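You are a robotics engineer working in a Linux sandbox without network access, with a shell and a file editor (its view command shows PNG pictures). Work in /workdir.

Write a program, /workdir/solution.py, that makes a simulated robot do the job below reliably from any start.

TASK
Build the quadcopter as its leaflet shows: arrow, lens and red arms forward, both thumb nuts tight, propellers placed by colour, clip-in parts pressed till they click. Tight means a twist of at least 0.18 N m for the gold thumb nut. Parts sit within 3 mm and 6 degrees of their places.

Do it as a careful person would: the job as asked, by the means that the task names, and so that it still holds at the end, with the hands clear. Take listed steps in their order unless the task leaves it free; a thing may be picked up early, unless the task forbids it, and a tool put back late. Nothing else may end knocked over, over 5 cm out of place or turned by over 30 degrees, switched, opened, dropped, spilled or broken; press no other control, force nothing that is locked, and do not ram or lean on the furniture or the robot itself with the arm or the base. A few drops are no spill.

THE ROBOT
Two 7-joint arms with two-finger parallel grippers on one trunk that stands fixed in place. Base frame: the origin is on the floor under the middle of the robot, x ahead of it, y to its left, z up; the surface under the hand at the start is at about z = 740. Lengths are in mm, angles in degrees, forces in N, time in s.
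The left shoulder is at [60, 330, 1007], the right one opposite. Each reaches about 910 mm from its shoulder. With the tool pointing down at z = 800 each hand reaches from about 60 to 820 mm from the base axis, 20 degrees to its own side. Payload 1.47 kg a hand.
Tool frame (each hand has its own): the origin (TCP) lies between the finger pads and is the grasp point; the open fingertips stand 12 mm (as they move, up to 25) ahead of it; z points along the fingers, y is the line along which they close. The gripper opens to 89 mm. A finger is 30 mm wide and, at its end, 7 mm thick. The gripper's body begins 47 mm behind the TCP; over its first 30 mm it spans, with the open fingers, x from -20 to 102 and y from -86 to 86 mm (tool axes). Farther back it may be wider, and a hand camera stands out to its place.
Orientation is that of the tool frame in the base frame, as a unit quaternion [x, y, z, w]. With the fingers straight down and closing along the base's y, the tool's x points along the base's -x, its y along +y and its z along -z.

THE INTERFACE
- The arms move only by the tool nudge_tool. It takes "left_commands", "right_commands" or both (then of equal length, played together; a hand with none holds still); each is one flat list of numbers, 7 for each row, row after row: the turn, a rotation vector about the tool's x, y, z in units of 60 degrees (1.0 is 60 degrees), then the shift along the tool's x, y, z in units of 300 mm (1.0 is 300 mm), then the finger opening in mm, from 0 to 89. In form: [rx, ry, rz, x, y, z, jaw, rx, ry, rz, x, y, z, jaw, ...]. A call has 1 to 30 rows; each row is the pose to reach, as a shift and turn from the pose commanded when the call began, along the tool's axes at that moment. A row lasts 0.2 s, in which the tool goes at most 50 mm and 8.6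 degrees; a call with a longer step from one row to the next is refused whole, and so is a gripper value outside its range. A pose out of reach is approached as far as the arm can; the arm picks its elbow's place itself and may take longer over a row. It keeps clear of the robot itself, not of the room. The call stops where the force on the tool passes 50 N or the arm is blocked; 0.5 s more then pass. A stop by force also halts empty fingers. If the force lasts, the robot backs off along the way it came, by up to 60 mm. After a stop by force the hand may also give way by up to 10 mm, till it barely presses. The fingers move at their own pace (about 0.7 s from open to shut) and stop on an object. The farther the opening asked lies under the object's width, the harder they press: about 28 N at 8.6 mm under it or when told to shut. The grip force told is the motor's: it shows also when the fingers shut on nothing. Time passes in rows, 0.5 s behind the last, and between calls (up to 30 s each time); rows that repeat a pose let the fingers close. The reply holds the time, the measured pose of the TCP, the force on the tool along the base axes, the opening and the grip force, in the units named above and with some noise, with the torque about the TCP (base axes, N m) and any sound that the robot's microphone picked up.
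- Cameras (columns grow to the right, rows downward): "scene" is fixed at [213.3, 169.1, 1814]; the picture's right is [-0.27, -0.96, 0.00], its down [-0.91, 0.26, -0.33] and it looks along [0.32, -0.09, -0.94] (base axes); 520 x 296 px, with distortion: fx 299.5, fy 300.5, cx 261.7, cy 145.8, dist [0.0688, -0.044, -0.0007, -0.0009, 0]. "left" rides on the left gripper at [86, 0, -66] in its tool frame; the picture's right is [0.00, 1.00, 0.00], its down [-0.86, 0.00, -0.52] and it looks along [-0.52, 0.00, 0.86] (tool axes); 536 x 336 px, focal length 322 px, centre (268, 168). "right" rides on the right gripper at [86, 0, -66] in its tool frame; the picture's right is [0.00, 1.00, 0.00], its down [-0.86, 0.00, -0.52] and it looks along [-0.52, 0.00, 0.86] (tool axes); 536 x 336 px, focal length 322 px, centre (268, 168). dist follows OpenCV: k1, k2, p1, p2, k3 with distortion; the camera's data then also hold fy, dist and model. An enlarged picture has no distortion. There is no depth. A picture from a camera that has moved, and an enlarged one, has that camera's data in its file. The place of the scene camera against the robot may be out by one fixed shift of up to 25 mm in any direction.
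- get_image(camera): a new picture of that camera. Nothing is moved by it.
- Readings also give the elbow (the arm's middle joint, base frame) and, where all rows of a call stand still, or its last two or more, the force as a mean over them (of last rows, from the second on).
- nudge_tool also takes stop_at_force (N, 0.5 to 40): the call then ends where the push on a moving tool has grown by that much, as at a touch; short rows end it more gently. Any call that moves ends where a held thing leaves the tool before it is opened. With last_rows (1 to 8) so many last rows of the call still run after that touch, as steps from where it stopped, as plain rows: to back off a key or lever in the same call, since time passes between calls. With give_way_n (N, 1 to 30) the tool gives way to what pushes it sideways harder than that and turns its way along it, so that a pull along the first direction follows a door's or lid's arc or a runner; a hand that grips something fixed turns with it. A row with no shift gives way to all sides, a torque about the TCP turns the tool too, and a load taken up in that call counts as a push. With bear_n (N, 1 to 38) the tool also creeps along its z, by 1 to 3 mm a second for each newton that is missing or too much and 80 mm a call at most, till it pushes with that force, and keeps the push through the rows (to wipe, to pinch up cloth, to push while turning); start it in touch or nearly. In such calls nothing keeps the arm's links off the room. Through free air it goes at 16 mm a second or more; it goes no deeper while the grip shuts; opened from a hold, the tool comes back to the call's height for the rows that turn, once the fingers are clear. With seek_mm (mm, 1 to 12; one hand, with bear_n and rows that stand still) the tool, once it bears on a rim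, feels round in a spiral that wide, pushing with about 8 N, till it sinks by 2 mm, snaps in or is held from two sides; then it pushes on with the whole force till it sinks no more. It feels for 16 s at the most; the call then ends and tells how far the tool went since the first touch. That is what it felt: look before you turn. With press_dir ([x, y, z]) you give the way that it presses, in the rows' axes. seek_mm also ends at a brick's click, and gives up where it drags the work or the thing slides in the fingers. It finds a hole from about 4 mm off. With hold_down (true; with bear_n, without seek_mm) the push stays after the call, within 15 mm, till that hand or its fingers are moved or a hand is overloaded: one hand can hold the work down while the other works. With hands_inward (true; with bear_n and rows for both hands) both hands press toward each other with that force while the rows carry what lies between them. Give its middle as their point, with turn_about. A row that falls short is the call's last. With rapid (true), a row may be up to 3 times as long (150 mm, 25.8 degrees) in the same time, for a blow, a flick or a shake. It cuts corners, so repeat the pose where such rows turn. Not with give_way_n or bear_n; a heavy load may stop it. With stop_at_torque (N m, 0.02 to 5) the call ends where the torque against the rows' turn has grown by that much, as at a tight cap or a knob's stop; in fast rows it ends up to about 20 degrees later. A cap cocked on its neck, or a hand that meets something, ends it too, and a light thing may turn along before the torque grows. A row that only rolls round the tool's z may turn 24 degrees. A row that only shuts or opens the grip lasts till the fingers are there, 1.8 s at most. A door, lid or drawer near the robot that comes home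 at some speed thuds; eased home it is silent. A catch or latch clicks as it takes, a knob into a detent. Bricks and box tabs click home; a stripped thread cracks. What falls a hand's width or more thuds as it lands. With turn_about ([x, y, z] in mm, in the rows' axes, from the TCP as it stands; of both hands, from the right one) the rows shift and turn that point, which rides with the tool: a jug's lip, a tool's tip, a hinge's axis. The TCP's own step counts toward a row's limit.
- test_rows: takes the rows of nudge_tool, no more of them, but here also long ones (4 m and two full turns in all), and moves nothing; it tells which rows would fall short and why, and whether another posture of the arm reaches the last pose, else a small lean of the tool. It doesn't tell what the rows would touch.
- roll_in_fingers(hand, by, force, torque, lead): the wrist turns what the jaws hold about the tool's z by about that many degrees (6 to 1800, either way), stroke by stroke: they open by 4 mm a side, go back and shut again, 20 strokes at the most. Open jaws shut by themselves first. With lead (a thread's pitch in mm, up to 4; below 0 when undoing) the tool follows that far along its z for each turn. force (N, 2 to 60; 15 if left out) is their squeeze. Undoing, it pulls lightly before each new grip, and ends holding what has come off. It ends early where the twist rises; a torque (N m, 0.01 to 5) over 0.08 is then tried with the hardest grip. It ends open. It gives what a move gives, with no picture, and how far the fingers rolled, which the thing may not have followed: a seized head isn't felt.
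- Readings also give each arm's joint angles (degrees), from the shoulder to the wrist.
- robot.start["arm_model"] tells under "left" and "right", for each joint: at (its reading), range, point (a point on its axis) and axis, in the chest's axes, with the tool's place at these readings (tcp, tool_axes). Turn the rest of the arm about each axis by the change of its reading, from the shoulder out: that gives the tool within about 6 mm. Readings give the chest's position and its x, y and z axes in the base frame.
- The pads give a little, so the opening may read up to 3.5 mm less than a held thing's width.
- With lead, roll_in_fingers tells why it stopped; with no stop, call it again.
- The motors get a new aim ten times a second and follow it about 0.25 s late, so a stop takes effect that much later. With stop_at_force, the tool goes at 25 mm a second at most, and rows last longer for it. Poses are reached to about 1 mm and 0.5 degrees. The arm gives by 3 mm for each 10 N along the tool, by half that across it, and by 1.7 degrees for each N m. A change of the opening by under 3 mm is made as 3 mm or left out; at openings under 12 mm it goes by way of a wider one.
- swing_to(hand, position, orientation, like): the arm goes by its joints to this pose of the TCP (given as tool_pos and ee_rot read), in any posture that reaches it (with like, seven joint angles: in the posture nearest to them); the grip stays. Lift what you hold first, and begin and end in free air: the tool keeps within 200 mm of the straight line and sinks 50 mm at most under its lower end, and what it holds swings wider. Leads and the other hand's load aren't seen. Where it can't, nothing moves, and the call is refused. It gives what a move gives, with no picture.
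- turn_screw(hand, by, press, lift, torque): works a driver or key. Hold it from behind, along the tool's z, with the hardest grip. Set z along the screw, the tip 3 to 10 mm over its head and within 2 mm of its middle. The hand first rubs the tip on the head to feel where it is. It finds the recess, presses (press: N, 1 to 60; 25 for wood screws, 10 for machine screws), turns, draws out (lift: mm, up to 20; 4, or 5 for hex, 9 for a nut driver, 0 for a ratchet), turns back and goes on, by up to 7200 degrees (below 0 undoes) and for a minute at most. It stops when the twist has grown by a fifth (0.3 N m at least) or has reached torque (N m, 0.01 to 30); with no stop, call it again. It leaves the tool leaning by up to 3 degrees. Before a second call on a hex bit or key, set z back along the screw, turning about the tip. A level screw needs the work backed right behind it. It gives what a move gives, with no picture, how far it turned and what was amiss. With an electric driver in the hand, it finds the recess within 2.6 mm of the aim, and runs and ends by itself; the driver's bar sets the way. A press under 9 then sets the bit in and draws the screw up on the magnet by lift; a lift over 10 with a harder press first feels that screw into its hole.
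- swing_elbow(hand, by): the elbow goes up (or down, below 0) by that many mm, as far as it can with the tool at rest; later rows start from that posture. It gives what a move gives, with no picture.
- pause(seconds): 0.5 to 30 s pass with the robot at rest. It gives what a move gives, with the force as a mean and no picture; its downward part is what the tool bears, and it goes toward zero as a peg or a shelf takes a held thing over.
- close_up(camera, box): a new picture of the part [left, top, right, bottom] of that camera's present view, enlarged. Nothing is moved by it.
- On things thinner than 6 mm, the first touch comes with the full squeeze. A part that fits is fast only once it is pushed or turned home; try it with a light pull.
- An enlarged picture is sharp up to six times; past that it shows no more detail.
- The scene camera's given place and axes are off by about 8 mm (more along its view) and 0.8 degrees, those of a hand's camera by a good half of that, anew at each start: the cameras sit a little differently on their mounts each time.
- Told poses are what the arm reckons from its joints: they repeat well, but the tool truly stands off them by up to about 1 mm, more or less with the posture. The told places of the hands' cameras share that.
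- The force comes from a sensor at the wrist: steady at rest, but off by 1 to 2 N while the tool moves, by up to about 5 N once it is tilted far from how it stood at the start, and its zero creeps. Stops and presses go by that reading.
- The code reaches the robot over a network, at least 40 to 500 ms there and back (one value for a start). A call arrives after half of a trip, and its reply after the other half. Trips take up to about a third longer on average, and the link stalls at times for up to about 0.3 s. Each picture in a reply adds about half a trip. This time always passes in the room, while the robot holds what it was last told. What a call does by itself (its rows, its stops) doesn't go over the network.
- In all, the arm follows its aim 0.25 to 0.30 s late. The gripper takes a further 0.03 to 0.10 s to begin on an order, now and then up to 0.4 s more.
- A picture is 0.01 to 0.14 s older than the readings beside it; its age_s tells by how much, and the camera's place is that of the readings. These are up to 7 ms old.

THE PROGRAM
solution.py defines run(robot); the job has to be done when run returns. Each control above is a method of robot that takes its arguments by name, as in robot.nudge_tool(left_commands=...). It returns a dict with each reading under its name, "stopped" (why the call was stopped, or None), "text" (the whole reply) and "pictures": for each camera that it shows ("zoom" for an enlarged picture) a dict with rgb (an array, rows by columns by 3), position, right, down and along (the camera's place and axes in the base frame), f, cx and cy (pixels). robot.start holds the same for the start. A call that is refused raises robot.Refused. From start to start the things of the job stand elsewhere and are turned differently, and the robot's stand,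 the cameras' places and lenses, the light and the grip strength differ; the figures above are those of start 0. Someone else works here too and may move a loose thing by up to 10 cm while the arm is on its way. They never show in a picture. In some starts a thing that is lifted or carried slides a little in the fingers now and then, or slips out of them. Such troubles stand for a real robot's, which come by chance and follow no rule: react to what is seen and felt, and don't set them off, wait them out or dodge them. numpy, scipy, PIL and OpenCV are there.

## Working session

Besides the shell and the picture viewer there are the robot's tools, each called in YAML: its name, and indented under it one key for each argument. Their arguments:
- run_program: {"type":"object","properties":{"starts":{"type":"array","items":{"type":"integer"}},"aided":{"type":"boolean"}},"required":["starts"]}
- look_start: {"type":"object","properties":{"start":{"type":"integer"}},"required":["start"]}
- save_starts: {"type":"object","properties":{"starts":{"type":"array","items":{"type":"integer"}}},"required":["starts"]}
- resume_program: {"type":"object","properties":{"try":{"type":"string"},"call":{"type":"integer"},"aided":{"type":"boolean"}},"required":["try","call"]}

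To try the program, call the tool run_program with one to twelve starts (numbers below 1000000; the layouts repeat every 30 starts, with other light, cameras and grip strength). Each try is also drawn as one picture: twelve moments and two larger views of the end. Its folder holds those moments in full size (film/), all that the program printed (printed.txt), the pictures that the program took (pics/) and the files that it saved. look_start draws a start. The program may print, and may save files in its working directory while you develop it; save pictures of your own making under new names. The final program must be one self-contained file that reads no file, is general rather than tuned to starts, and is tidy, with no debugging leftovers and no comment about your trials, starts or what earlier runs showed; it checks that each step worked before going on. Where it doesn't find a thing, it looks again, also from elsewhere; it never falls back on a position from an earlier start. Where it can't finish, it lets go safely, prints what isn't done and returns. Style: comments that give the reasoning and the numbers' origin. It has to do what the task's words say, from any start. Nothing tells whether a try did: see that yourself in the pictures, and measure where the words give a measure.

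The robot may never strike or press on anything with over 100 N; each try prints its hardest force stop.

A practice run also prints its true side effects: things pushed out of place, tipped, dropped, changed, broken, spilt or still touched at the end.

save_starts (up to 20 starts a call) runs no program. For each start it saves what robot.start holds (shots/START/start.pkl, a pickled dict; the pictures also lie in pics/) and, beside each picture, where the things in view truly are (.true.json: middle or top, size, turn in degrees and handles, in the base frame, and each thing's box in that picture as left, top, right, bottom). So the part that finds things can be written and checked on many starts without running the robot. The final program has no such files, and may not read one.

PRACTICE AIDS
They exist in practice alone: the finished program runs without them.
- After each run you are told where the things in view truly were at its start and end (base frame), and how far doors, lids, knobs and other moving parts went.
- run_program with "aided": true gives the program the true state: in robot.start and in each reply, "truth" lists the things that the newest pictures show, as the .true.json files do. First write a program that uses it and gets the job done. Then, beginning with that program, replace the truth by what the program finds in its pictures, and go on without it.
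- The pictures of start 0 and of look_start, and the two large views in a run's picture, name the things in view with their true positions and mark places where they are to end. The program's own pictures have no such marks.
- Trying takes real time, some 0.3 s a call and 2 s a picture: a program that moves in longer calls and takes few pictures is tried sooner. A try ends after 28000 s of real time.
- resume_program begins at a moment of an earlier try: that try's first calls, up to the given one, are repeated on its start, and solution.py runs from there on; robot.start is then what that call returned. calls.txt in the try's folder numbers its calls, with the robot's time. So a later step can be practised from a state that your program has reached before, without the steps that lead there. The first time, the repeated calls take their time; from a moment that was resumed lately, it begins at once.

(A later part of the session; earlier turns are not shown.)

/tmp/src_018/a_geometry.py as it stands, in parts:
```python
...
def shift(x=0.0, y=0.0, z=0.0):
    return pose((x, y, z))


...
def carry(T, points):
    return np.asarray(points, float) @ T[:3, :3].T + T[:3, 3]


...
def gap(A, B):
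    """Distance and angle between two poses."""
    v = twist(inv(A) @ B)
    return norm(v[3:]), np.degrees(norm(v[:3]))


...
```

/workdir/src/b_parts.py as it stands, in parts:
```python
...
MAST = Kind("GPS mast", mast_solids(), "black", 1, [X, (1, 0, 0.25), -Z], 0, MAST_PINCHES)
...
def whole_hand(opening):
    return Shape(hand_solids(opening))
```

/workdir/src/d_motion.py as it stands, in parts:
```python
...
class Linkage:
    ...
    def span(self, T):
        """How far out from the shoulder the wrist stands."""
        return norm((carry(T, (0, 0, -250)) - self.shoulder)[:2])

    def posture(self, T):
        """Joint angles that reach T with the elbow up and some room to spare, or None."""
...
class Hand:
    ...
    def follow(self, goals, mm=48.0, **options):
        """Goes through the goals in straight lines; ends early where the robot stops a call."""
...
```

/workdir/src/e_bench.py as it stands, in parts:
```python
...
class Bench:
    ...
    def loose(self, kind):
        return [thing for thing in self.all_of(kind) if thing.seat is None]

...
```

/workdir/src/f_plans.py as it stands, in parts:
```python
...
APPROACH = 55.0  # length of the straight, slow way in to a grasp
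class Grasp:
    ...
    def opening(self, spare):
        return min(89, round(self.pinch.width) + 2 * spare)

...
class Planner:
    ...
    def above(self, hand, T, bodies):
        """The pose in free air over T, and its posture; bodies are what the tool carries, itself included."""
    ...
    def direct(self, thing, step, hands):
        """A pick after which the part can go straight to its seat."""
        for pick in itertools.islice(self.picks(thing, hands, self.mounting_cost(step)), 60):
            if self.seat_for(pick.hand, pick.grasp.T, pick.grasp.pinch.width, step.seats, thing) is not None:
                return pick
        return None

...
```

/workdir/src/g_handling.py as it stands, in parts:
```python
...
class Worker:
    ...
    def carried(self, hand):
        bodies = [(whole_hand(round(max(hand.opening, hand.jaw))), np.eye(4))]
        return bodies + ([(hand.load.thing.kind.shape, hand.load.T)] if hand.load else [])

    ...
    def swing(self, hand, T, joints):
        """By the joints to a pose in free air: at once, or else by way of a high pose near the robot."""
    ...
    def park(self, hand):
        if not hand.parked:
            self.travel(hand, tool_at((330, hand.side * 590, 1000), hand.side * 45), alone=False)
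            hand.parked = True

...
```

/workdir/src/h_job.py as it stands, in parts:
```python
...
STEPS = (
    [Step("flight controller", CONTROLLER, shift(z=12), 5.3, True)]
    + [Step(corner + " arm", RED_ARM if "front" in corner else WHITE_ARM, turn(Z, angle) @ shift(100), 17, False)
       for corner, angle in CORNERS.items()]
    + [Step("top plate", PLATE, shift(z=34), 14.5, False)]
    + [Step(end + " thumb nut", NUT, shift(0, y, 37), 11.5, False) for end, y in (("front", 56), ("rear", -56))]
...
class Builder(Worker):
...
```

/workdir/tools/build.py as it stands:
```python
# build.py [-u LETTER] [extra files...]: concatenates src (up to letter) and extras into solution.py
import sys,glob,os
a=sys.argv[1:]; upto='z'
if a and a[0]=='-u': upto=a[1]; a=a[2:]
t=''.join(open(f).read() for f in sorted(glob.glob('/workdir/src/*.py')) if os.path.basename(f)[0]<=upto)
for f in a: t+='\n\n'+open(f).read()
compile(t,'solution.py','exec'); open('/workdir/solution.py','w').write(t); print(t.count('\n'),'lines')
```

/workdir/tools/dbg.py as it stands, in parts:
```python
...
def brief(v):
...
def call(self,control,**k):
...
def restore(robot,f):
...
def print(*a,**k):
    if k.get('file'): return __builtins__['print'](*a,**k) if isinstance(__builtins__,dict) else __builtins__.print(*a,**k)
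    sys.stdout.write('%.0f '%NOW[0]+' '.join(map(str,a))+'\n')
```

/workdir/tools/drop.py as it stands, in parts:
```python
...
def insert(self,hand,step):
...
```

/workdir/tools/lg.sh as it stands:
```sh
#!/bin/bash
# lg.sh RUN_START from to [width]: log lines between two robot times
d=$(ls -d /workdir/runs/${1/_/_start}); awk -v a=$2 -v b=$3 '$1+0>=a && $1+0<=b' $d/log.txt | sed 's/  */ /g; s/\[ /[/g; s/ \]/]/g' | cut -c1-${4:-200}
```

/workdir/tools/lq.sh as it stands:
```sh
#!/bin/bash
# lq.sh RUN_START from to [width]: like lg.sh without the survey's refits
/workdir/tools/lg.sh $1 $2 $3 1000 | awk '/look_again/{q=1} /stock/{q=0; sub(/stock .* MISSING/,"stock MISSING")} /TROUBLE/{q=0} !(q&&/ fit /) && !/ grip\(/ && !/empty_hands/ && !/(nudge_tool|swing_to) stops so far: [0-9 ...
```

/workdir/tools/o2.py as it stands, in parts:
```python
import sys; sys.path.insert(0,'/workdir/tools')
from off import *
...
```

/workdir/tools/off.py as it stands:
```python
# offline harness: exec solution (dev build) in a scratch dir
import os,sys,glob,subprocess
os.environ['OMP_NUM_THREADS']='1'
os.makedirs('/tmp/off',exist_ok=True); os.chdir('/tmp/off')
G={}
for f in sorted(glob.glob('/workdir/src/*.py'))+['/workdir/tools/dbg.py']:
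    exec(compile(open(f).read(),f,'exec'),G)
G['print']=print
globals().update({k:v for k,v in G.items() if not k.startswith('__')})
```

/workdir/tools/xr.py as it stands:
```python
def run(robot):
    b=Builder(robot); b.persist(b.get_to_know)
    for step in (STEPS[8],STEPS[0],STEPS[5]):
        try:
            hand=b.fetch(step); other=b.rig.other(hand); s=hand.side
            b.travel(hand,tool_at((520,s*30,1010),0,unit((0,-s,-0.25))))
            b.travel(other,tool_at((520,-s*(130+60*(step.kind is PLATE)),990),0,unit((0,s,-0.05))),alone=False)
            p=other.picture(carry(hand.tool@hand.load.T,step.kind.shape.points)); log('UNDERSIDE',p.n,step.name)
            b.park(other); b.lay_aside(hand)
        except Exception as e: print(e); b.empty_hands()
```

View /workdir/view/m.png

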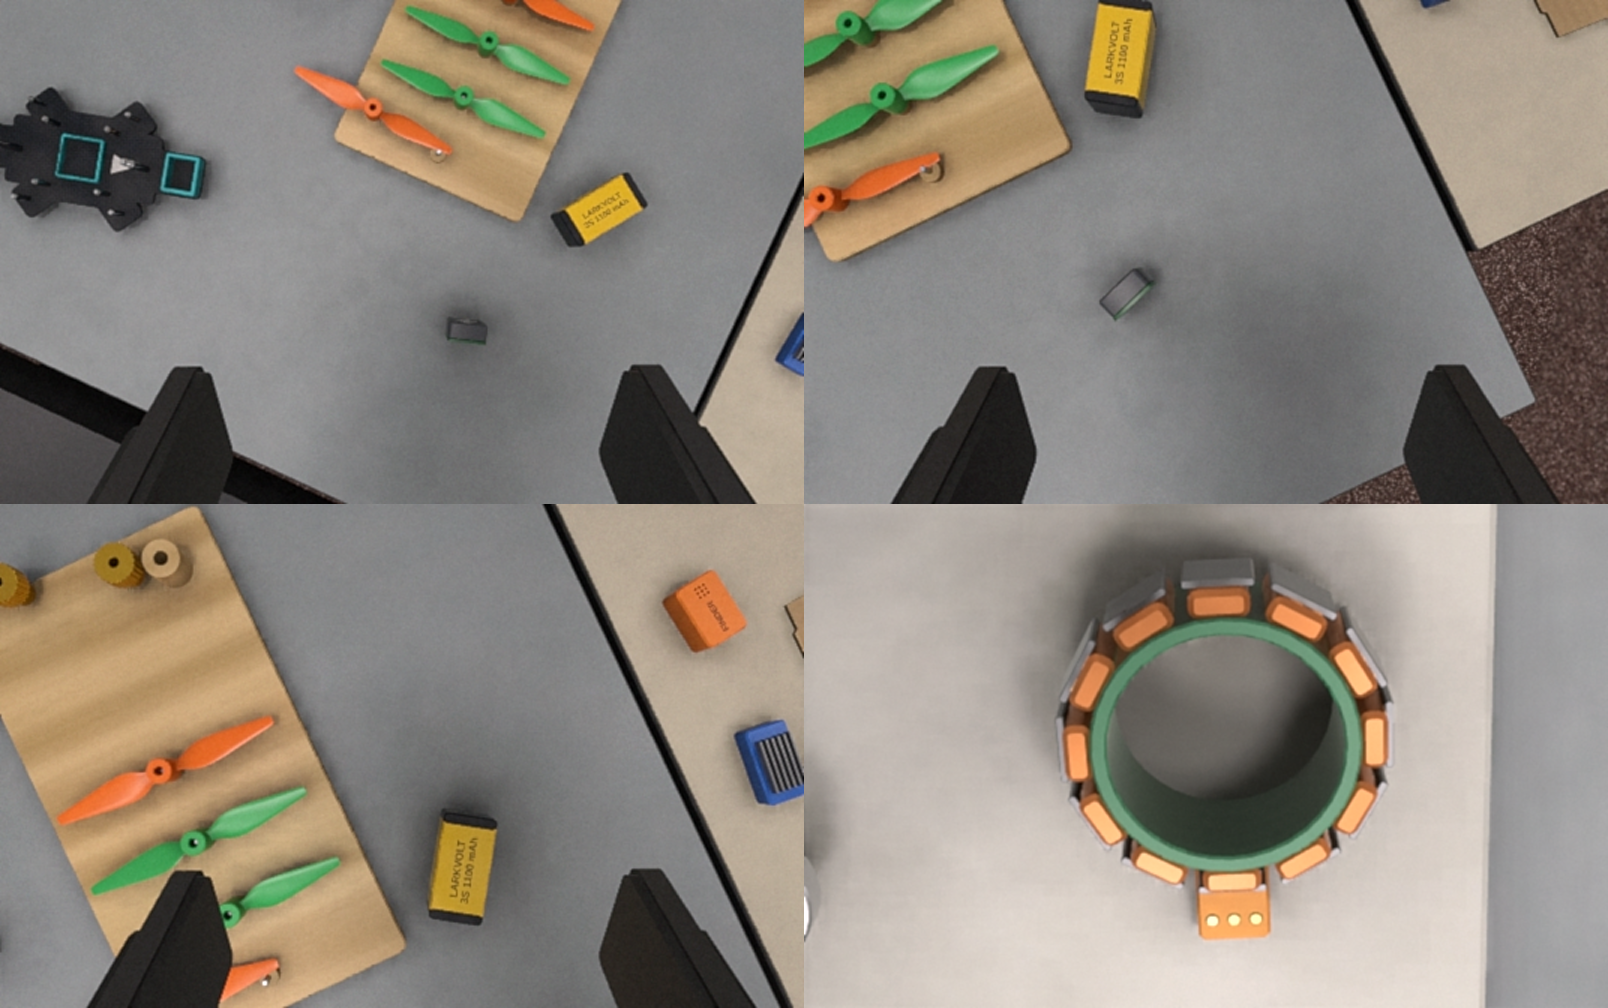

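```bash
cd /workdir; tools/lq.sh 028_188 1100 1240 220; echo ......; tools/lq.sh 028_188 1530 1760 220
```

```text
1100 fit quad [234, 235] 0.69/1489 d[1.3 0.2 0.2] r[0.2 0.2 0.1] 
1100 fit orange propeller [235, 236, 234] 0.85/680 d[0.1 -0.3 1.1] r[-0.3 0.1 0.1] 
1100 fit orange propeller [236] 0.85/294 d[-0.4 -0.1 -0.4] r[-0.4 0.7 0.2] 
1100 fit green propeller [235, 236, 234] 0.87/701 d[-0. -0.4 0.5] r[0.3 0.1 -0.] 
1100 fit green propeller [236, 235] 0.94/652 d[0. -0.3 0.4] r[-0.5 0.2 0.] 
1100 fit battery [235] 0.89/256 d[-0.1 -0.6 0.4] r[-0.3 0.8 -0.1] 
1100 fit thumb nut [236] 0.93/97 d[-0.1 0.2 0.] r[0.3 0.2 -0.1] 
1100 fit nose camera [234, 233, 236] 0.90/250 d[-0.4 -0.2 0.7] r[0.3 -1.9 -0.7] 
1100 fit GPS mast [233, 236, 234] 0.90/557 d[-0.4 -0.5 0.] r[-0.7 0.3 0.2] 
1100 stock MISSING []
1100 mount(front thumb nut) #683
1100 locate(thumb nut@[808.4 -294.8 749.1] y104 t3, right) #683
1109 fit thumb nut [237, 238] 0.83/171 d[-1.1 -1.1 -1.3] r[0.2 3.4 -0.2] 
1109 recognise thumb nut ('0.82/171', '[809.6 -295.6 747.7] y2 t0')
1109 take(Pick(right w26 mid[0. 0. 16.9] lean7 inpart8 roll-4 spare8 cost1.2), [2]) #688
1116 fit thumb nut [239] 0.90/95 d[0.2 0.1 -0.3] r[0.4 -0.1 -0.1] 
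1116 fit thumb nut [237, 238, 239] 0.85/267 d[-0.2 -0.1 0.3] r[-0.3 0.3 0.] 
1124 fit thumb nut [240] 0.91/70 d[0.3 0. -0.1] r[-0.1 -0.3 0.1] 
1124 insert(right, front thumb nut) #697
1129 fit thumb nut [241] 0.73/56 d[-0.1 -0.2 -0.1] r[-1. 0.2 0.] 
1129 fit quad [241] 0.77/658 d[-0.9 -1.1 0.1] r[-0.1 -0.1 0.1] 
1129 fit hub plate [241] 0.66/115 d[-0.1 -0.2 -0.] r[-0.1 -0. 0.] 
1135 PUSH 16.7:0 5.6:0 5.6:3 5.6:8 5.6:10 [-4.2 -2.5 9.9]
1140 fit quad [242] 0.80/718 d[0. 0.5 -0.1] r[-0.2 -0. -0.2] 
1140 fit thumb nut [242] 0.71/75 d[-0.1 -0.3 0.1] r[-0.2 0.2 -0.] 
1140 mount(rear thumb nut) #710
1140 locate(thumb nut@[721.4 -343.3 759.3] y-161 t77, right) #710
1146 fit thumb nut [243, 244] 0.99/214 d[-4.4 -0. 0.2] r[2. 7.9 0.] 
1146 recognise thumb nut ('0.39/82', '[734.2 -335.9 743.9] y-0 t10')
1146 relay(thumb nut@[722.6 -342.9 755.1] y-159 t69) -> Pick(right w26 mid[0. 0. 16.9] lean2 inpart68 roll21 spare8 cost3.7) 
1146 take(Pick(right w26 mid[0. 0. 16.9] lean2 inpart68 roll21 spare8 cost3.7), [2]) #714
1150 fit thumb nut [245] 0.92/98 d[-0.3 -0.2 -0.4] r[-0. 0.2 0.2] 
1150 fit thumb nut [243, 244, 245] 0.96/310 d[0.2 0.2 0.3] r[0.2 0.1 0.4] 
1157 fit thumb nut [246] 0.74/56 d[0.3 -0. -0.3] r[-0. -0.1 0.] 
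1157 put_down(right, [390. -300. 739.] y-90 t0) #722
1166 TROUBLE something lies where the thumb nut was to be put down in put_down 
1167 put_down(right, [430. -240. 739.] y-90 t0) #727
1176 look_again() #732
1202 stock MISSING []
1202 mount(rear thumb nut) #747
1202 locate(thumb nut@[430.5 -239.9 740.4] y-90 t0, right) #747
1208 fit thumb nut [253, 254] 0.90/194 d[0.8 -0.7 -0.1] r[-0.5 -0.6 1.8] 
1208 recognise thumb nut ('0.92/196', '[429.8 -240.7 740.3] y3 t1')
1208 take(Pick(right w26 mid[0. 0. 16.9] lean1 inpart0 roll4 spare8 cost0.4), [2]) #751
1213 fit thumb nut [255] 0.93/97 d[0. 0.3 -0.4] r[0.3 -0.1 -0.2] 
1213 fit thumb nut [253, 254, 255] 0.89/283 d[0.1 -0.3 0.3] r[-0.7 -0.2 -0.9] 
1220 fit thumb nut [256] 0.89/73 d[0. 0.4 -0.2] r[0.7 -0.4 -0.1] 
1222 #760 nudge_tool heard: thud F [-0.1 -0.3 0.2] open 88.8
1222 DROP rear thumb nut [400.6 -136.3 885.6] y49 t179
1222 TROUBLE dropped rear thumb nut in mount 
1222 look_again() #760
......
1533 fit battery [305] 0.83/173 d[0.1 -0.7 0.3] r[-0. 0.3 0.3] 
1533 insert(left, battery) #951
1537 fit battery [306] 0.91/133 d[0. -0.6 0.3] r[-0.3 0. -0.] 
1537 fit quad [306] 0.71/262 d[-1.3 -0.2 0.1] r[-0. 0. 0.1] 
1537 fit top plate [306] 0.67/191 d[0. -0. -0.1] r[0. 0.1 -0.1] 
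1552 #966 nudge_tool heard: snap F [0.5 0. 9.4] open 34.0
1552 PUSH 16.2:0 9.2:1 8.9:3 7.9:5 7.3:6 5.7:6 5.3:8 5.1:10 4.6:12 4.2:14 3.9:15 0.3:11 CLICK [0. 0.7 11.]
1557 mount(GPS mast) #969
1557 locate(GPS mast@[669.6 -129.8 761.3] y-179 t89, left) #969
1564 fit GPS mast [307, 308] 0.92/426 d[1.2 -0.3 1.4] r[-0.1 -1.2 -2.8] 
1564 recognise GPS mast ('0.88/413', '[671.2 -129.6 762.3] y-88 t90')
1564 relay(GPS mast@[671. -129.5 762.5] y0 t90) -> Pick(right w44 mid[0. 0. 76.3] lean30 inpart120 roll-19 spare8 cost1.3) 
1564 take(Pick(right w44 mid[0. 0. 76.3] lean30 inpart120 roll-19 spare8 cost1.3), [2]) #973
1571 fit GPS mast [309] 0.99/232 d[-0.2 0.3 -0.4] r[0.3 0.8 -0.3] 
1571 fit GPS mast [307, 308, 309] 0.92/605 d[0. -0.2 0.4] r[-0.2 -0.5 0.8] 
1579 fit GPS mast [310] 0.66/62 d[1. -0.6 0.4] r[-0.3 -0.8 -0.] 
1579 put_down(right, [348.9 -303.5 761.2] y30 t90) #982
1589 locate(GPS mast@[348.7 -303.1 761.8] y120 t90, right) #987
1595 fit GPS mast [311, 312] 0.94/451 d[0.2 -3.5 -0.4] r[-0.2 -0.5 -3.3] 
1595 recognise GPS mast ('0.94/451', '[351.5 -301.1 762.] y24 t90')
1595 take(Pick(right w44 mid[0. 0. 76.3] lean68 inpart23 roll149 spare8 cost3.3), [2]) #992
1601 TROUBLE the right hand didn't get where it was sent in grip 
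1602 look_again() #996
1625 stock MISSING []
1625 mount(GPS mast) #1010
1625 locate(GPS mast@[351.5 -301.1 762.] y-60 t90, right) #1010
1632 fit GPS mast [319, 320] 0.88/418 d[0.1 0. -0.1] r[0.3 0.5 -1.3] 
1632 recognise GPS mast ('0.87/411', '[351.6 -300.9 762.3] y-150 t90')
1632 take(Pick(right w44 mid[0. 0. 76.3] lean67 inpart23 roll149 spare8 cost3.3), [2]) #1014
1637 TROUBLE the right hand didn't get where it was sent in grip 
1638 look_again() #1017
1661 stock MISSING []
1661 mount(GPS mast) #1031
1661 locate(GPS mast@[351.4 -301. 762.1] y120 t90, right) #1031
1667 fit GPS mast [327, 328] 0.94/424 d[-0.1 -0. 0.1] r[-0.1 -0.3 -6.7] 
1667 recognise GPS mast ('0.94/426', '[351.5 -301.1 762.1] y28 t90')
1667 take(Pick(right w44 mid[0. 0. 76.3] lean68 inpart23 roll149 spare8 cost3.3), [2]) #1035
1674 TROUBLE the right hand didn't get where it was sent in grip 
1675 look_again() #1039
1698 stock MISSING []
1698 mount(GPS mast) #1053
1698 locate(GPS mast@[351.5 -301.1 762.1] y-60 t90, right) #1053
1704 fit GPS mast [335, 336] 0.94/452 d[-0. -0.1 -0.] r[-0.1 -0.1 -3.6] 
1704 recognise GPS mast ('0.94/453', '[351.6 -301. 762.] y26 t90')
1704 take(Pick(right w44 mid[0. 0. 76.3] lean68 inpart23 roll149 spare8 cost3.3), [2]) #1057
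1710 TROUBLE the right hand didn't get where it was sent in grip 
1711 look_again() #1061
1722 #1069 swing_to REFUSED it found no way there; nothing moved
1734 stock MISSING []
1734 mount(GPS mast) #1077
1734 locate(GPS mast@[351.6 -301. 762.] y-60 t90, right) #1077
1740 fit GPS mast [343, 344] 0.91/431 d[-0.8 0.6 0.] r[0.5 0.7 0.7] 
1740 recognise GPS mast ('0.91/435', '[351.1 -301.3 761.2] y-155 t90')
1740 take(Pick(right w44 mid[0. 0. 76.3] lean67 inpart23 roll149 spare8 cost3.3), [2]) #1081
1744 TROUBLE the right hand didn't get where it was sent in grip 
1744 mount(nose camera) #1083
1744 locate(nose camera@[611.3 -158.2 739.9] y150 t2, right) #1083
1755 fit nose camera [345, 346] 0.96/266 d[-0.6 -0.7 -0.1] r[0.5 -1.6 0.] 
1755 recognise nose camera ('0.96/266', '[612.2 -158. 739.8] y150 t1')
1755 take(Pick(right w26 mid[0. 0. 21.] lean1 inpart0 roll-138 spare8 cost1.1), [2]) #1089
```

```bash
cd /workdir; tools/lg.sh 028_188 1595 1603 300; grep -n "^99[2-6]\b" runs/028_start188/calls.txt | cut -c1-400; sed -n '992,997p' runs/028_start188/calls.txt | cut -c1-600; echo; tools/lq.sh 028_186 1380 1440 200; echo ....;  tools/lq.sh 028_186 1660 1800 200
```

```text
1595 fit GPS mast [311, 312] 0.94/451 d[0.2 -3.5 -0.4] r[-0.2 -0.5 -3.3] 
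1595 recognise GPS mast ('0.94/451', '[351.5 -301.1 762.] y24 t90')
1595 take(Pick(right w44 mid[0. 0. 76.3] lean68 inpart23 roll149 spare8 cost3.3), [2]) #992
1595 grip(Pick(right w44 mid[0. 0. 76.3] lean68 inpart23 roll149 spare8 cost3.3), [2]) #992
1601 TROUBLE the right hand didn't get where it was sent in grip 
1601 empty_hands() #995
1602 look_again() #996
992:992 1594.8 s close_up
993:993 1597.3 s swing_to
994:994 1599.5 s swing_to
995:995 1600.8 s nudge_tool
996:996 1602.1 s nudge_tool
992 1594.8 s close_up
993 1597.3 s swing_to
994 1599.5 s swing_to
995 1600.8 s nudge_tool
996 1602.1 s nudge_tool
997 1606.1 s swing_to

1388 fit quad [282, 283, 284] 0.67/2230 d[-0.3 0.2 0.4] r[0.3 0.2 -0.6] 
1388 stock MISSING ['battery']
1422 fit quad [291, 292] 0.60/999 d[-0.3 0.3 1.6] r[0.3 0.1 0.] 
1422 fit white arm [286] 0.81/425 d[0. -0.1 0.4] r[-0.7 0.1 -0.3] 
1422 fit orange propeller [296, 292, 295] 0.90/659 d[-0.4 -0.5 -0.6] r[1.8 -0.2 0.5] 
1422 fit orange propeller [295, 292, 293] 0.49/394 d[-0.1 -0.2 3.5] r[-2.2 -4.9 -1.5] 
1422 fit green propeller [292, 295] 0.92/513 d[0.5 -0.9 -1.4] r[0.7 1.2 -0.2] 
1422 fit green propeller [292, 293, 295] 0.96/722 d[-0.5 -1. 0.5] r[-1.1 -0.1 -0.1] 
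1422 fit nose camera [293] 0.86/100 d[-0.7 0.7 -0.2] r[0.2 -0.8 -0.6] 
1422 fit GPS mast [293] 1.00/243 d[0.7 -0.4 2.8] r[0.1 -0.2 -0.5] 
1422 stock MISSING ['battery']
1422 mount(battery) #925
1422 TROUBLE no battery is in sight in mount 
1422 look_again() #925
....
1672 fit GPS mast [354, 355] 0.80/387 d[7.2 3.7 0.6] r[0.4 -0.4 8.9] 
1672 recognise GPS mast ('0.80/387', '[913.1 -223.1 763.8] y176 t91')
1672 relay(GPS mast@[913.1 -223.1 763.7] y-98 t91) -> Pick(right w8 mid[0. 0. 40.] lean34 inpart75 roll84 spare8 cost3.2) 1.1s
1672 take(Pick(right w8 mid[0. 0. 40.] lean34 inpart75 roll84 spare8 cost3.2), [2]) #1095
1678 fit GPS mast [356] 0.94/175 d[-0.9 -1.4 0.3] r[-0. -0.7 -0.1] 
1678 fit GPS mast [354, 355, 356] 0.87/584 d[-0.2 0.1 -0.1] r[-0.1 0.6 -1.4] 
1681 #1099 nudge_tool right hand out of reach, approached as far as the arm can: row 7 (row 7: the arm is stretched; short by 8.0 mm and 0.0 degrees) F [0.6 1.2 -1.3] open 23.7
1684 TROUBLE the fingers didn't close on the GPS mast as they should in grip 
1686 look_again() #1102
1706 stock MISSING []
1706 mount(GPS mast) #1116
1706 locate(GPS mast@[914.5 -223.5 762.6] y-99 t91, right) #1116
1720 fit GPS mast [363, 364] 0.90/438 d[-0.7 -0.6 0.1] r[-0.9 1. 1.6] 
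1720 recognise GPS mast ('0.91/444', '[914.9 -223.6 762.] y-3 t90')
1720 relay(GPS mast@[914.9 -223.6 762.] y81 t90) -> Pick(right w8 mid[0. 0. 40.] lean47 inpart75 roll84 spare8 cost3.8) 1.1s
1720 take(Pick(right w8 mid[0. 0. 40.] lean47 inpart75 roll84 spare8 cost3.8), [2]) #1120
1725 fit GPS mast [365] 0.99/182 d[-0.3 -0.8 0.2] r[0.6 -0.6 0.1] 
1725 fit GPS mast [363, 364, 365] 0.89/603 d[-1.2 -0.9 -0.4] r[-1. 1. 0.] 
1733 fit GPS mast [366] 1.00/49 d[-0.8 -1. 0.2] r[-1.4 0.8 -0.2] 
1733 put_down(right, [341. -380.7 760.9] y-165 t90) #1128
1746 locate(GPS mast@[342. -380.3 756.9] y105 t90, left) #1133
1758 fit GPS mast [367, 368] 0.50/242 d[-5.6 0.2 -2.5] r[0.6 6.8 4.5] 
1758 recognise GPS mast ('0.86/412', '[343.2 -381.3 743.4] y-74 t75')
1758 take(Pick(left w44 mid[0. 0. 76.3] lean53 inpart23 roll-9 spare8 cost2.5), [2]) #1139
1765 fit GPS mast [369] 0.99/196 d[-0.1 0.4 0.2] r[0.2 0.4 0.1] 
1765 fit GPS mast [367, 368, 369] 0.88/596 d[0.1 -0.2 -0.2] r[-0.2 -0.3 -0.8] 
1772 #1147 nudge_tool heard: thud | stopped in row 3 (left hand): the held thing left the tool; the commanded pose is now the measured one F [-0.5 0.6 0.3] open 7.0
1772 TROUBLE the GPS mast has turned over between the fingers in take 
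1772 put_down(left, [350. 402.2 761.1] y0 t90) #1147
1778 TROUBLE the GPS mast slipped out of the fingers in put_down 
1778 look_again() #1149
1796 stock MISSING []
1796 mount(GPS mast) #1162
1796 locate(GPS mast@[354.6 -398.5 751.6] y-72 t82, left) #1162
```

```bash
cd /workdir; cat > /tmp/a1.py <<'E'
import sys; sys.path.insert(0,'/workdir/tools')
from o2 import *
b=restore(None,glob.glob('/workdir/runs/028_start188/s_look_996.pkl')[0])
t=b.bench.loose(MAST)[0]; step=[s for s in STEPS if s.kind is MAST][0]
p=b.planner.direct(t,step,b.rig.hands); print(brief(p))
T=t.T@p.T; h=p.hand
print(h.arm.range.T)
for P in (T,T@shift(z=-APPROACH)):
    print(P[:3,3],P[:3,2],carry(P,(0,0,-250)),h.arm.posture(P),h.arm.span(P))
    hi=b.planner.above(h,P,[(whole_hand(60),np.eye(4))]); print(hi[0][:3,3],hi[1])
E
python3 /tmp/a1.py; cat runs/028_start188/printed.txt | head -50
```

```text
Pick(right w44 mid[ 0.   0.  76.3] lean68 inpart23 roll149 spare8 cost3.3)
[[-175. -116. -175.   -3. -175.  -95. -175.]
 [ 175.  118.  175.  181.  175.  178.  175.]]
[ 397.  -380.4  767.6] [-0.5  0.8 -0.4] [ 512.2 -581.4  861.7] [ -31.3   43.4    2.2  106.1   27.5   94.  -163.8] 517.2937664578362
[ 397.  -380.4  876.2] [ -31.5   29.5    1.7  108.2   28.4  104.7 -159. ]
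[ 422.3 -424.6  788.3] [-0.5  0.8 -0.4] [ 537.5 -625.6  882.4] [ -34.1   47.1    2.1   94.6   25.3  101.9 -161.8] 561.5479118438259
[ 422.3 -424.6  876.2] [ -34.4   36.9    1.8   95.8   26.4  110.1 -158.2]
129 Trouble: dropped flight controller.
161 Trouble: the flight controller isn't where it was seen.
224 Trouble: no flight controller is in sight.
256 Trouble: the flight controller isn't where it was seen.
319 Trouble: no flight controller is in sight.
319 FAILED flight controller
342 Trouble: dropped front right arm.
525 Trouble: dropped front left arm.
658 Trouble: dropped rear left arm.
744 Trouble: dropped rear right arm.
844 Trouble: handing the white arm over went wrong.
959 Trouble: dropped top plate.
1078 Trouble: dropped front thumb nut.
1166 Trouble: something lies where the thumb nut was to be put down.
1222 Trouble: dropped rear thumb nut.
1413 Trouble: dropped battery.
1601 Trouble: the right hand didn't get where it was sent.
1637 Trouble: the right hand didn't get where it was sent.
1674 Trouble: the right hand didn't get where it was sent.
1710 Trouble: the right hand didn't get where it was sent.
1744 Trouble: the right hand didn't get where it was sent.
1744 FAILED GPS mast
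1770 Trouble: dropped nose camera.
1900 Trouble: dropped front right propeller.
2030 Trouble: dropped rear left propeller.
2106 Trouble: dropped front left propeller.
2209 Trouble: dropped rear right propeller.
2371 Not done: flight controller, GPS mast.
```

```bash
cd /workdir; cat >> /tmp/a1.py <<'E'
h.jaw=p.grasp.opening(p.spare)
open('/workdir/tools/xr.py','w').write('''
def run(robot):
    b=Builder(robot); h=b.rig.right; T=np.array(%r); h.jaw=%r
    b.park(b.rig.left); b.park(h)
    high=b.planner.above(h,T,b.carried(h)); b.swing(h,*high); print(high[1],h.joints,gap(h.tool,high[0]))
    r=h.follow([T],mm=30); print(r['text']); print(h.joints,gap(h.tool,T))
    r=b.rig.call('pause',seconds=1); print(h.joints,gap(h.tool,T))
    r=h.follow([T],mm=30); print(r['text']); print(h.joints,gap(h.tool,T))
'''%((T@shift(z=-APPROACH)).tolist(),h.jaw))
E
python3 /tmp/a1.py >/dev/null; python3 tools/build.py tools/dbg.py tools/xr.py
```

```text
2493 lines
```

run_program:
  starts: [188]

```text
start 188: the program ran to its end; ended at 16 s after 7 calls; force stops 0; side effects: none; picture: runs/029_start188/film.png
truly, at the start (base frame, mm): quadcopter hub plate middle [587.0, 9.0, 764.0], turned -101.0 degrees; red motor arm middle [406.0, 169.0, 766.0], turned 67.0 degrees; red motor arm middle [624.0, 280.0, 779.0], turned 90.0 degrees; white motor arm middle [518.0, 378.0, 766.0], turned -176.0 degrees; white motor arm middle [680.0, 280.0, 779.0], turned 90.0 degrees; top plate middle [803.0, 280.0, 763.0], turned 124.0 degrees; orange push-on propeller middle [523.0, -271.0, 756.0], turned 177.0 degrees; green push-on propeller middle [612.0, -337.0, 761.0], turned 0.0 degrees; orange push-on propeller middle [662.0, -337.0, 761.0], turned 0.0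 degrees; green push-on propeller middle [562.0, -337.0, 761.0], turned 0.0 degrees; flight controller middle [424.0, -289.0, 748.0], turned 59.0 degrees; gold thumb nut middle [811.0, -296.0, 759.0], turned 22.0 degrees; gold thumb nut middle [791.0, -367.0, 759.0], turned 115.0 degrees; clip-in battery middle [525.0, -483.0, 753.0], turned -124.0 degrees; nose camera middle [611.0, -163.0, 755.0], turned 149.0 degrees; gps mast middle [715.0, -129.0, 762.0], turned -179.0 degrees
truly, at the end (base frame, mm): quadcopter hub plate middle [587.0, 9.0, 764.0], turned -101.0 degrees; red motor arm middle [406.0, 169.0, 766.0], turned 67.0 degrees; red motor arm middle [624.0, 280.0, 779.0], turned 90.0 degrees; white motor arm middle [518.0, 378.0, 766.0], turned -176.0 degrees; white motor arm middle [680.0, 280.0, 779.0], turned 90.0 degrees; top plate middle [803.0, 280.0, 763.0], turned 124.0 degrees; orange push-on propeller middle [523.0, -271.0, 756.0], turned 177.0 degrees; green push-on propeller middle [612.0, -337.0, 761.0], turned 0.0 degrees; orange push-on propeller middle [662.0, -337.0, 761.0], turned 0.0 degrees; green push-on propeller middle [562.0, -337.0, 761.0], turned 0.0 degrees; flight controller middle [424.0, -289.0, 748.0], turned 59.0 degrees; gold thumb nut middle [811.0, -296.0, 759.0], turned 22.0 degrees; gold thumb nut middle [791.0, -367.0, 759.0], turned 115.0 degrees; clip-in battery middle [525.0, -483.0, 753.0], turned -124.0 degrees; nose camera middle [611.0, -163.0, 755.0], turned 149.0 degrees; gps mast middle [715.0, -129.0, 762.0], turned -179.0 degrees
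12 [ -34.4   36.8    1.8   95.8   26.4  110.2 -158.2] [ -35.8   37.     3.7   95.8   25.8  109.6 -157.6] (np.float64(0.8636685530004954), np.float64(0.30115193783811356))
14 time: 13.8
left_tool_pos: [330.6, 589.0, 999.0]
left_ee_rot: [0.925, 0.381, -0.002, 0.001]
left_ft_force: [0.1, -0.2, -0.4]
left_torque: [0.02, 0.02, 0.0]
left_opening: 88.8
left_grip_force: 0.0
left_joint angles: [-41.8, -19.3, -1.7, 131.0, -0.6, 68.6, 1.6]
left_elbow: [23.9, 299.9, 1301.0]
right_tool_pos: [423.5, -425.9, 787.5]
right_ee_rot: [0.415, 0.716, 0.28, -0.486]
right_ft_force: [0.2, -0.1, 0.1]
right_torque: [-0.01, 0.0, 0.05]
right_opening: 60.1
right_grip_force: 0.0
right_joint angles: [-35.7, 47.8, 4.0, 93.8, 24.3, 102.0, -160.8]
right_elbow: [267.1, -474.2, 1165.2]
right joints allow a turn about the tool's z of: [360.0, -80.0]
chest position: [0.0, 0.1, 1007.1]
chest axes: [[1.0, 0.0, 0.0], [0.0, 1.0, 0.0], [0.0, 0.0, 1.0]]
14 [ -35.7   47.8    4.    93.8   24.3  102.  -160.8] (np.float64(0.8415183439988957), np.float64(0.39369402053454955))
15 [ -35.7   47.6    4.    94.    24.3  101.9 -160.8] (np.float64(0.6689556737333129), np.float64(0.25288616499856564))
16 time: 16.4
left_tool_pos: [330.7, 588.9, 999.1]
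left_ee_rot: [0.925, 0.381, -0.002, 0.001]
left_ft_force: [0.1, -0.1, -0.2]
left_torque: [0.0, 0.02, 0.0]
left_opening: 88.8
left_grip_force: 0.0
left_joint angles: [-41.8, -19.3, -1.7, 131.0, -0.6, 68.6, 1.6]
left_elbow: [23.9, 299.9, 1301.0]
right_tool_pos: [422.6, -425.0, 787.7]
right_ee_rot: [0.416, 0.717, 0.279, -0.485]
right_ft_force: [0.3, 0.1, 0.0]
right_torque: [-0.02, 0.01, 0.07]
right_opening: 60.1
right_grip_force: 0.1
right_joint angles: [-35.6, 47.5, 4.0, 94.2, 24.4, 101.8, -160.8]
right_elbow: [266.0, -473.0, 1166.0]
right joints allow a turn about the tool's z of: [360.0, -80.0]
chest position: [0.0, 0.1, 1007.1]
chest axes: [[1.0, 0.0, 0.0], [0.0, 1.0, 0.0], [0.0, 0.0, 1.0]]
16 [ -35.6   47.5    4.    94.2   24.4  101.8 -160.8] (np.float64(0.5728001167010872), np.float64(0.25288616499856564))
```

```bash
cd /workdir; tools/lq.sh 028_186 1340 1385 200;  tools/lq.sh 028_186 1423 1470 200; echo ....;  tools/lq.sh 028_181 1490 1640 200 | grep -v " fit .*\[.*,.*,.*\] 0.[6-9]"
```

```text
1342 fit battery [272, 273] 0.57/314 d[-6.3 -0.7 3.] r[0.4 2.8 1.] 
1342 recognise battery ('0.74/431', '[704.3 -462. 739.1] y84 t1')
1342 take(Pick(right w34 mid[0. 0. 17.] lean1 inpart0 roll5 spare8 cost0.7), [2]) #870
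1346 fit battery [274] 0.81/216 d[0.1 -0.3 -0.1] r[-0.8 -0.7 -0.1] 
1346 fit battery [272, 273, 274] 0.76/644 d[-0. 0.3 0.1] r[0.7 0.2 0.1] 
1354 fit battery [275] 0.84/175 d[0.3 -0.3 0.6] r[-0.3 0.1 -0.1] 
1356 #879 nudge_tool heard: thud F [0.1 0.9 -1.8] open 88.8
1356 DROP battery [628.9 -347.7 890.6] y26 t180
1356 TROUBLE dropped battery in mount 
1356 look_again() #879
1378 stock MISSING ['battery']
1443 fit quad [300, 301, 299] 0.57/1427 d[0.4 -0.9 0.9] r[0.3 0.1 0.3] 
1443 fit white arm [298, 297] 0.67/600 d[-0.2 -1.7 -0.7] r[-0.7 0.1 -0.1] 
1443 fit orange propeller [301, 300] 0.91/615 d[0.2 -0.4 -0.2] r[-0.2 0. 0.1] 
1443 fit orange propeller [302, 301] 0.40/229 d[2.1 1.2 -0.4] r[-2.9 -1.4 0.8] 
1443 fit green propeller [301, 302, 300] 0.89/796 d[0.8 -0.5 0.1] r[-0.9 0.4 -0.] 
1443 fit green propeller [300, 302, 301] 0.83/674 d[-0.3 -0.5 0.2] r[0.3 -0.3 0.] 
1443 fit nose camera [299, 302] 0.98/137 d[-1.5 -0.2 -0.8] r[-0.2 1.4 -0.6] 
1443 fit GPS mast [302] 0.91/216 d[-0.3 -0.7 -0.8] r[-0.1 -0.3 -0.3] 
1443 stock MISSING ['battery']
1453 fit quad [303, 304, 305] 0.67/2315 d[-0. 0. 0.7] r[0.2 0.2 -0.3] 
1453 stock MISSING ['battery']
....
1493 fit GPS mast [259] 0.94/232 d[-1. 0.5 -0.2] r[0.3 -0.2 -0.] 
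1501 fit GPS mast [260] 0.77/93 d[-0.6 -0.3 0.] r[-0.4 0.5 0.] 
1501 put_down(right, [333.4 -461.1 761.4] y-60 t90) #859
1512 locate(GPS mast@[333.9 -460.5 762.5] y-150 t90, right) #864
1520 fit GPS mast [261, 262] 0.72/334 d[1.9 -0.2 0.2] r[-1.5 -0.9 -3.] 
1520 recognise GPS mast ('0.77/353', '[333.5 -460.4 764.2] y102 t91')
1520 take(Pick(right w44 mid[0. 0. 76.3] lean54 inpart38 roll-152 spare8 cost3.6), [2]) #869
1527 fit GPS mast [263] 0.85/188 d[0.7 -0.1 -0.6] r[-0.1 -0.6 -0.3] 
1535 fit GPS mast [264] 0.94/185 d[-3.1 -0.1 0.3] r[0.1 2.7 0.] 
1538 DROP GPS mast [410.2 -366. 892.5] y-119 t129
1538 TROUBLE dropped GPS mast in mount 
1538 look_again() #878
1560 stock MISSING []
1560 mount(GPS mast) #892
1560 locate(GPS mast@[903.5 226.6 743.9] y-174 t65, left) #892
1571 fit GPS mast [271] 0.17/41 d[-1.6 -0.4 -3.7] r[1.6 6.8 -0.] 
1571 recognise GPS mast ('0.29/70', '[892.1 228. 743.9] y-167 t66')
1571 TROUBLE the GPS mast isn't where it was seen in locate 
1571 look_again() #895
1594 stock MISSING []
1594 mount(GPS mast) #908
1594 locate(GPS mast@[995.8 -244.4 743.8] y-80 t74, right) #908
1600 fit GPS mast [278] 0.07/16 d[-1.1 -0.8 0.7] r[-1.2 1.3 0.2] 
1600 recognise GPS mast None
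1600 TROUBLE the GPS mast isn't where it was seen in locate 
1600 look_again() #910
1624 stock MISSING []
1624 mount(GPS mast) #924
1624 locate(GPS mast@[192. -535. 743.5] y-144 t84, right) #924
1634 fit GPS mast [285, 286] 0.41/192 d[2.4 1.2 -1.1] r[4.2 -2.6 -2.6] 
1634 recognise GPS mast ('0.93/423', '[200.1 -528.2 743.4] y-143 t75')
1634 take(Pick(right w44 mid[0. 0. 76.3] lean53 inpart23 roll-139 spare8 cost2.8), [2]) #928
```

```bash
cd /workdir; python3 tools/vf.py 028_186 281 295 296 302 -n -s 1.2; cp view/m.png view/m1.png; python3 tools/vf.py 028_181 269 270 271 278 -n -s 1.2; tools/lq.sh 028_186 1470 1560 200 | tail -30
```

```text
1485 fit quad [312, 313] 0.81/1506 d[-0.2 0.4 0.4] r[0.3 -0.1 0.1] 
1485 fit white arm [307] 0.83/443 d[-0.1 -0.1 -0.] r[-0.7 0.1 -0.2] 
1485 fit orange propeller [317, 313] 0.93/643 d[-0.2 -0.2 -0.6] r[2.4 -0.1 0.2] 
1485 fit orange propeller [316, 314, 313] 0.54/431 d[-1. -0.7 -0.7] r[1.4 0.8 -1.1] 
1485 fit green propeller [313, 316, 317] 0.92/679 d[0.3 -1.1 0.5] r[-2. -0.1 0.2] 
1485 fit green propeller [313, 314] 0.96/579 d[-0.4 -0.9 -0.4] r[-0.7 -0.6 -0.] 
1485 fit nose camera [314, 313] 0.85/183 d[1. 1.3 -0.6] r[0.9 -3.1 0.5] 
1485 fit GPS mast [315] 0.78/127 d[0.6 -0.7 -1.2] r[-0.5 1.3 -0.6] 
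1485 stock MISSING []
1485 mount(battery) #971
1485 locate(battery@[642.8 -363.8 755.8] y99 t14, right) #971
1492 fit battery [318, 319] 0.68/390 d[-1.3 0.4 -1.] r[0.2 1.2 -0.3] 
1492 recognise battery ('0.68/390', '[642.6 -365. 754.5] y99 t13')
1492 relay(battery@[640.1 -370.2 779.9] y-81 t167) -> None 
1492 handover(battery@[640.1 -370.2 779.9] y-81 t167, battery) -> Pick(right w34 mid[0. 0. 17.] lean18 inpart173 roll18 spare8 cost1.0) 1.2s
1492 take(Pick(right w34 mid[0. 0. 17.] lean18 inpart173 roll18 spare8 cost1.0), [2]) #975
1498 fit battery [320] 0.68/182 d[-0.4 0.1 -0.1] r[0.4 0.5 -0.] 
1498 fit battery [318, 319, 320] 0.66/561 d[0.1 -0.1 -0.] r[-0.2 0.3 -0.] 
1505 #982 nudge_tool stopped in row 3 (right hand): the held thing left the tool; the commanded pose is now the measured one F [0.7 0.6 -1.3] open 0.0
1505 TROUBLE the battery slipped out of the fingers in take 
1505 look_again() #982
1525 stock MISSING ['battery']
1534 fit quad [327, 328, 329] 0.65/2005 d[-0.1 -0.2 0.6] r[0.2 0.3 -0.4] 
1534 stock MISSING ['battery']
```

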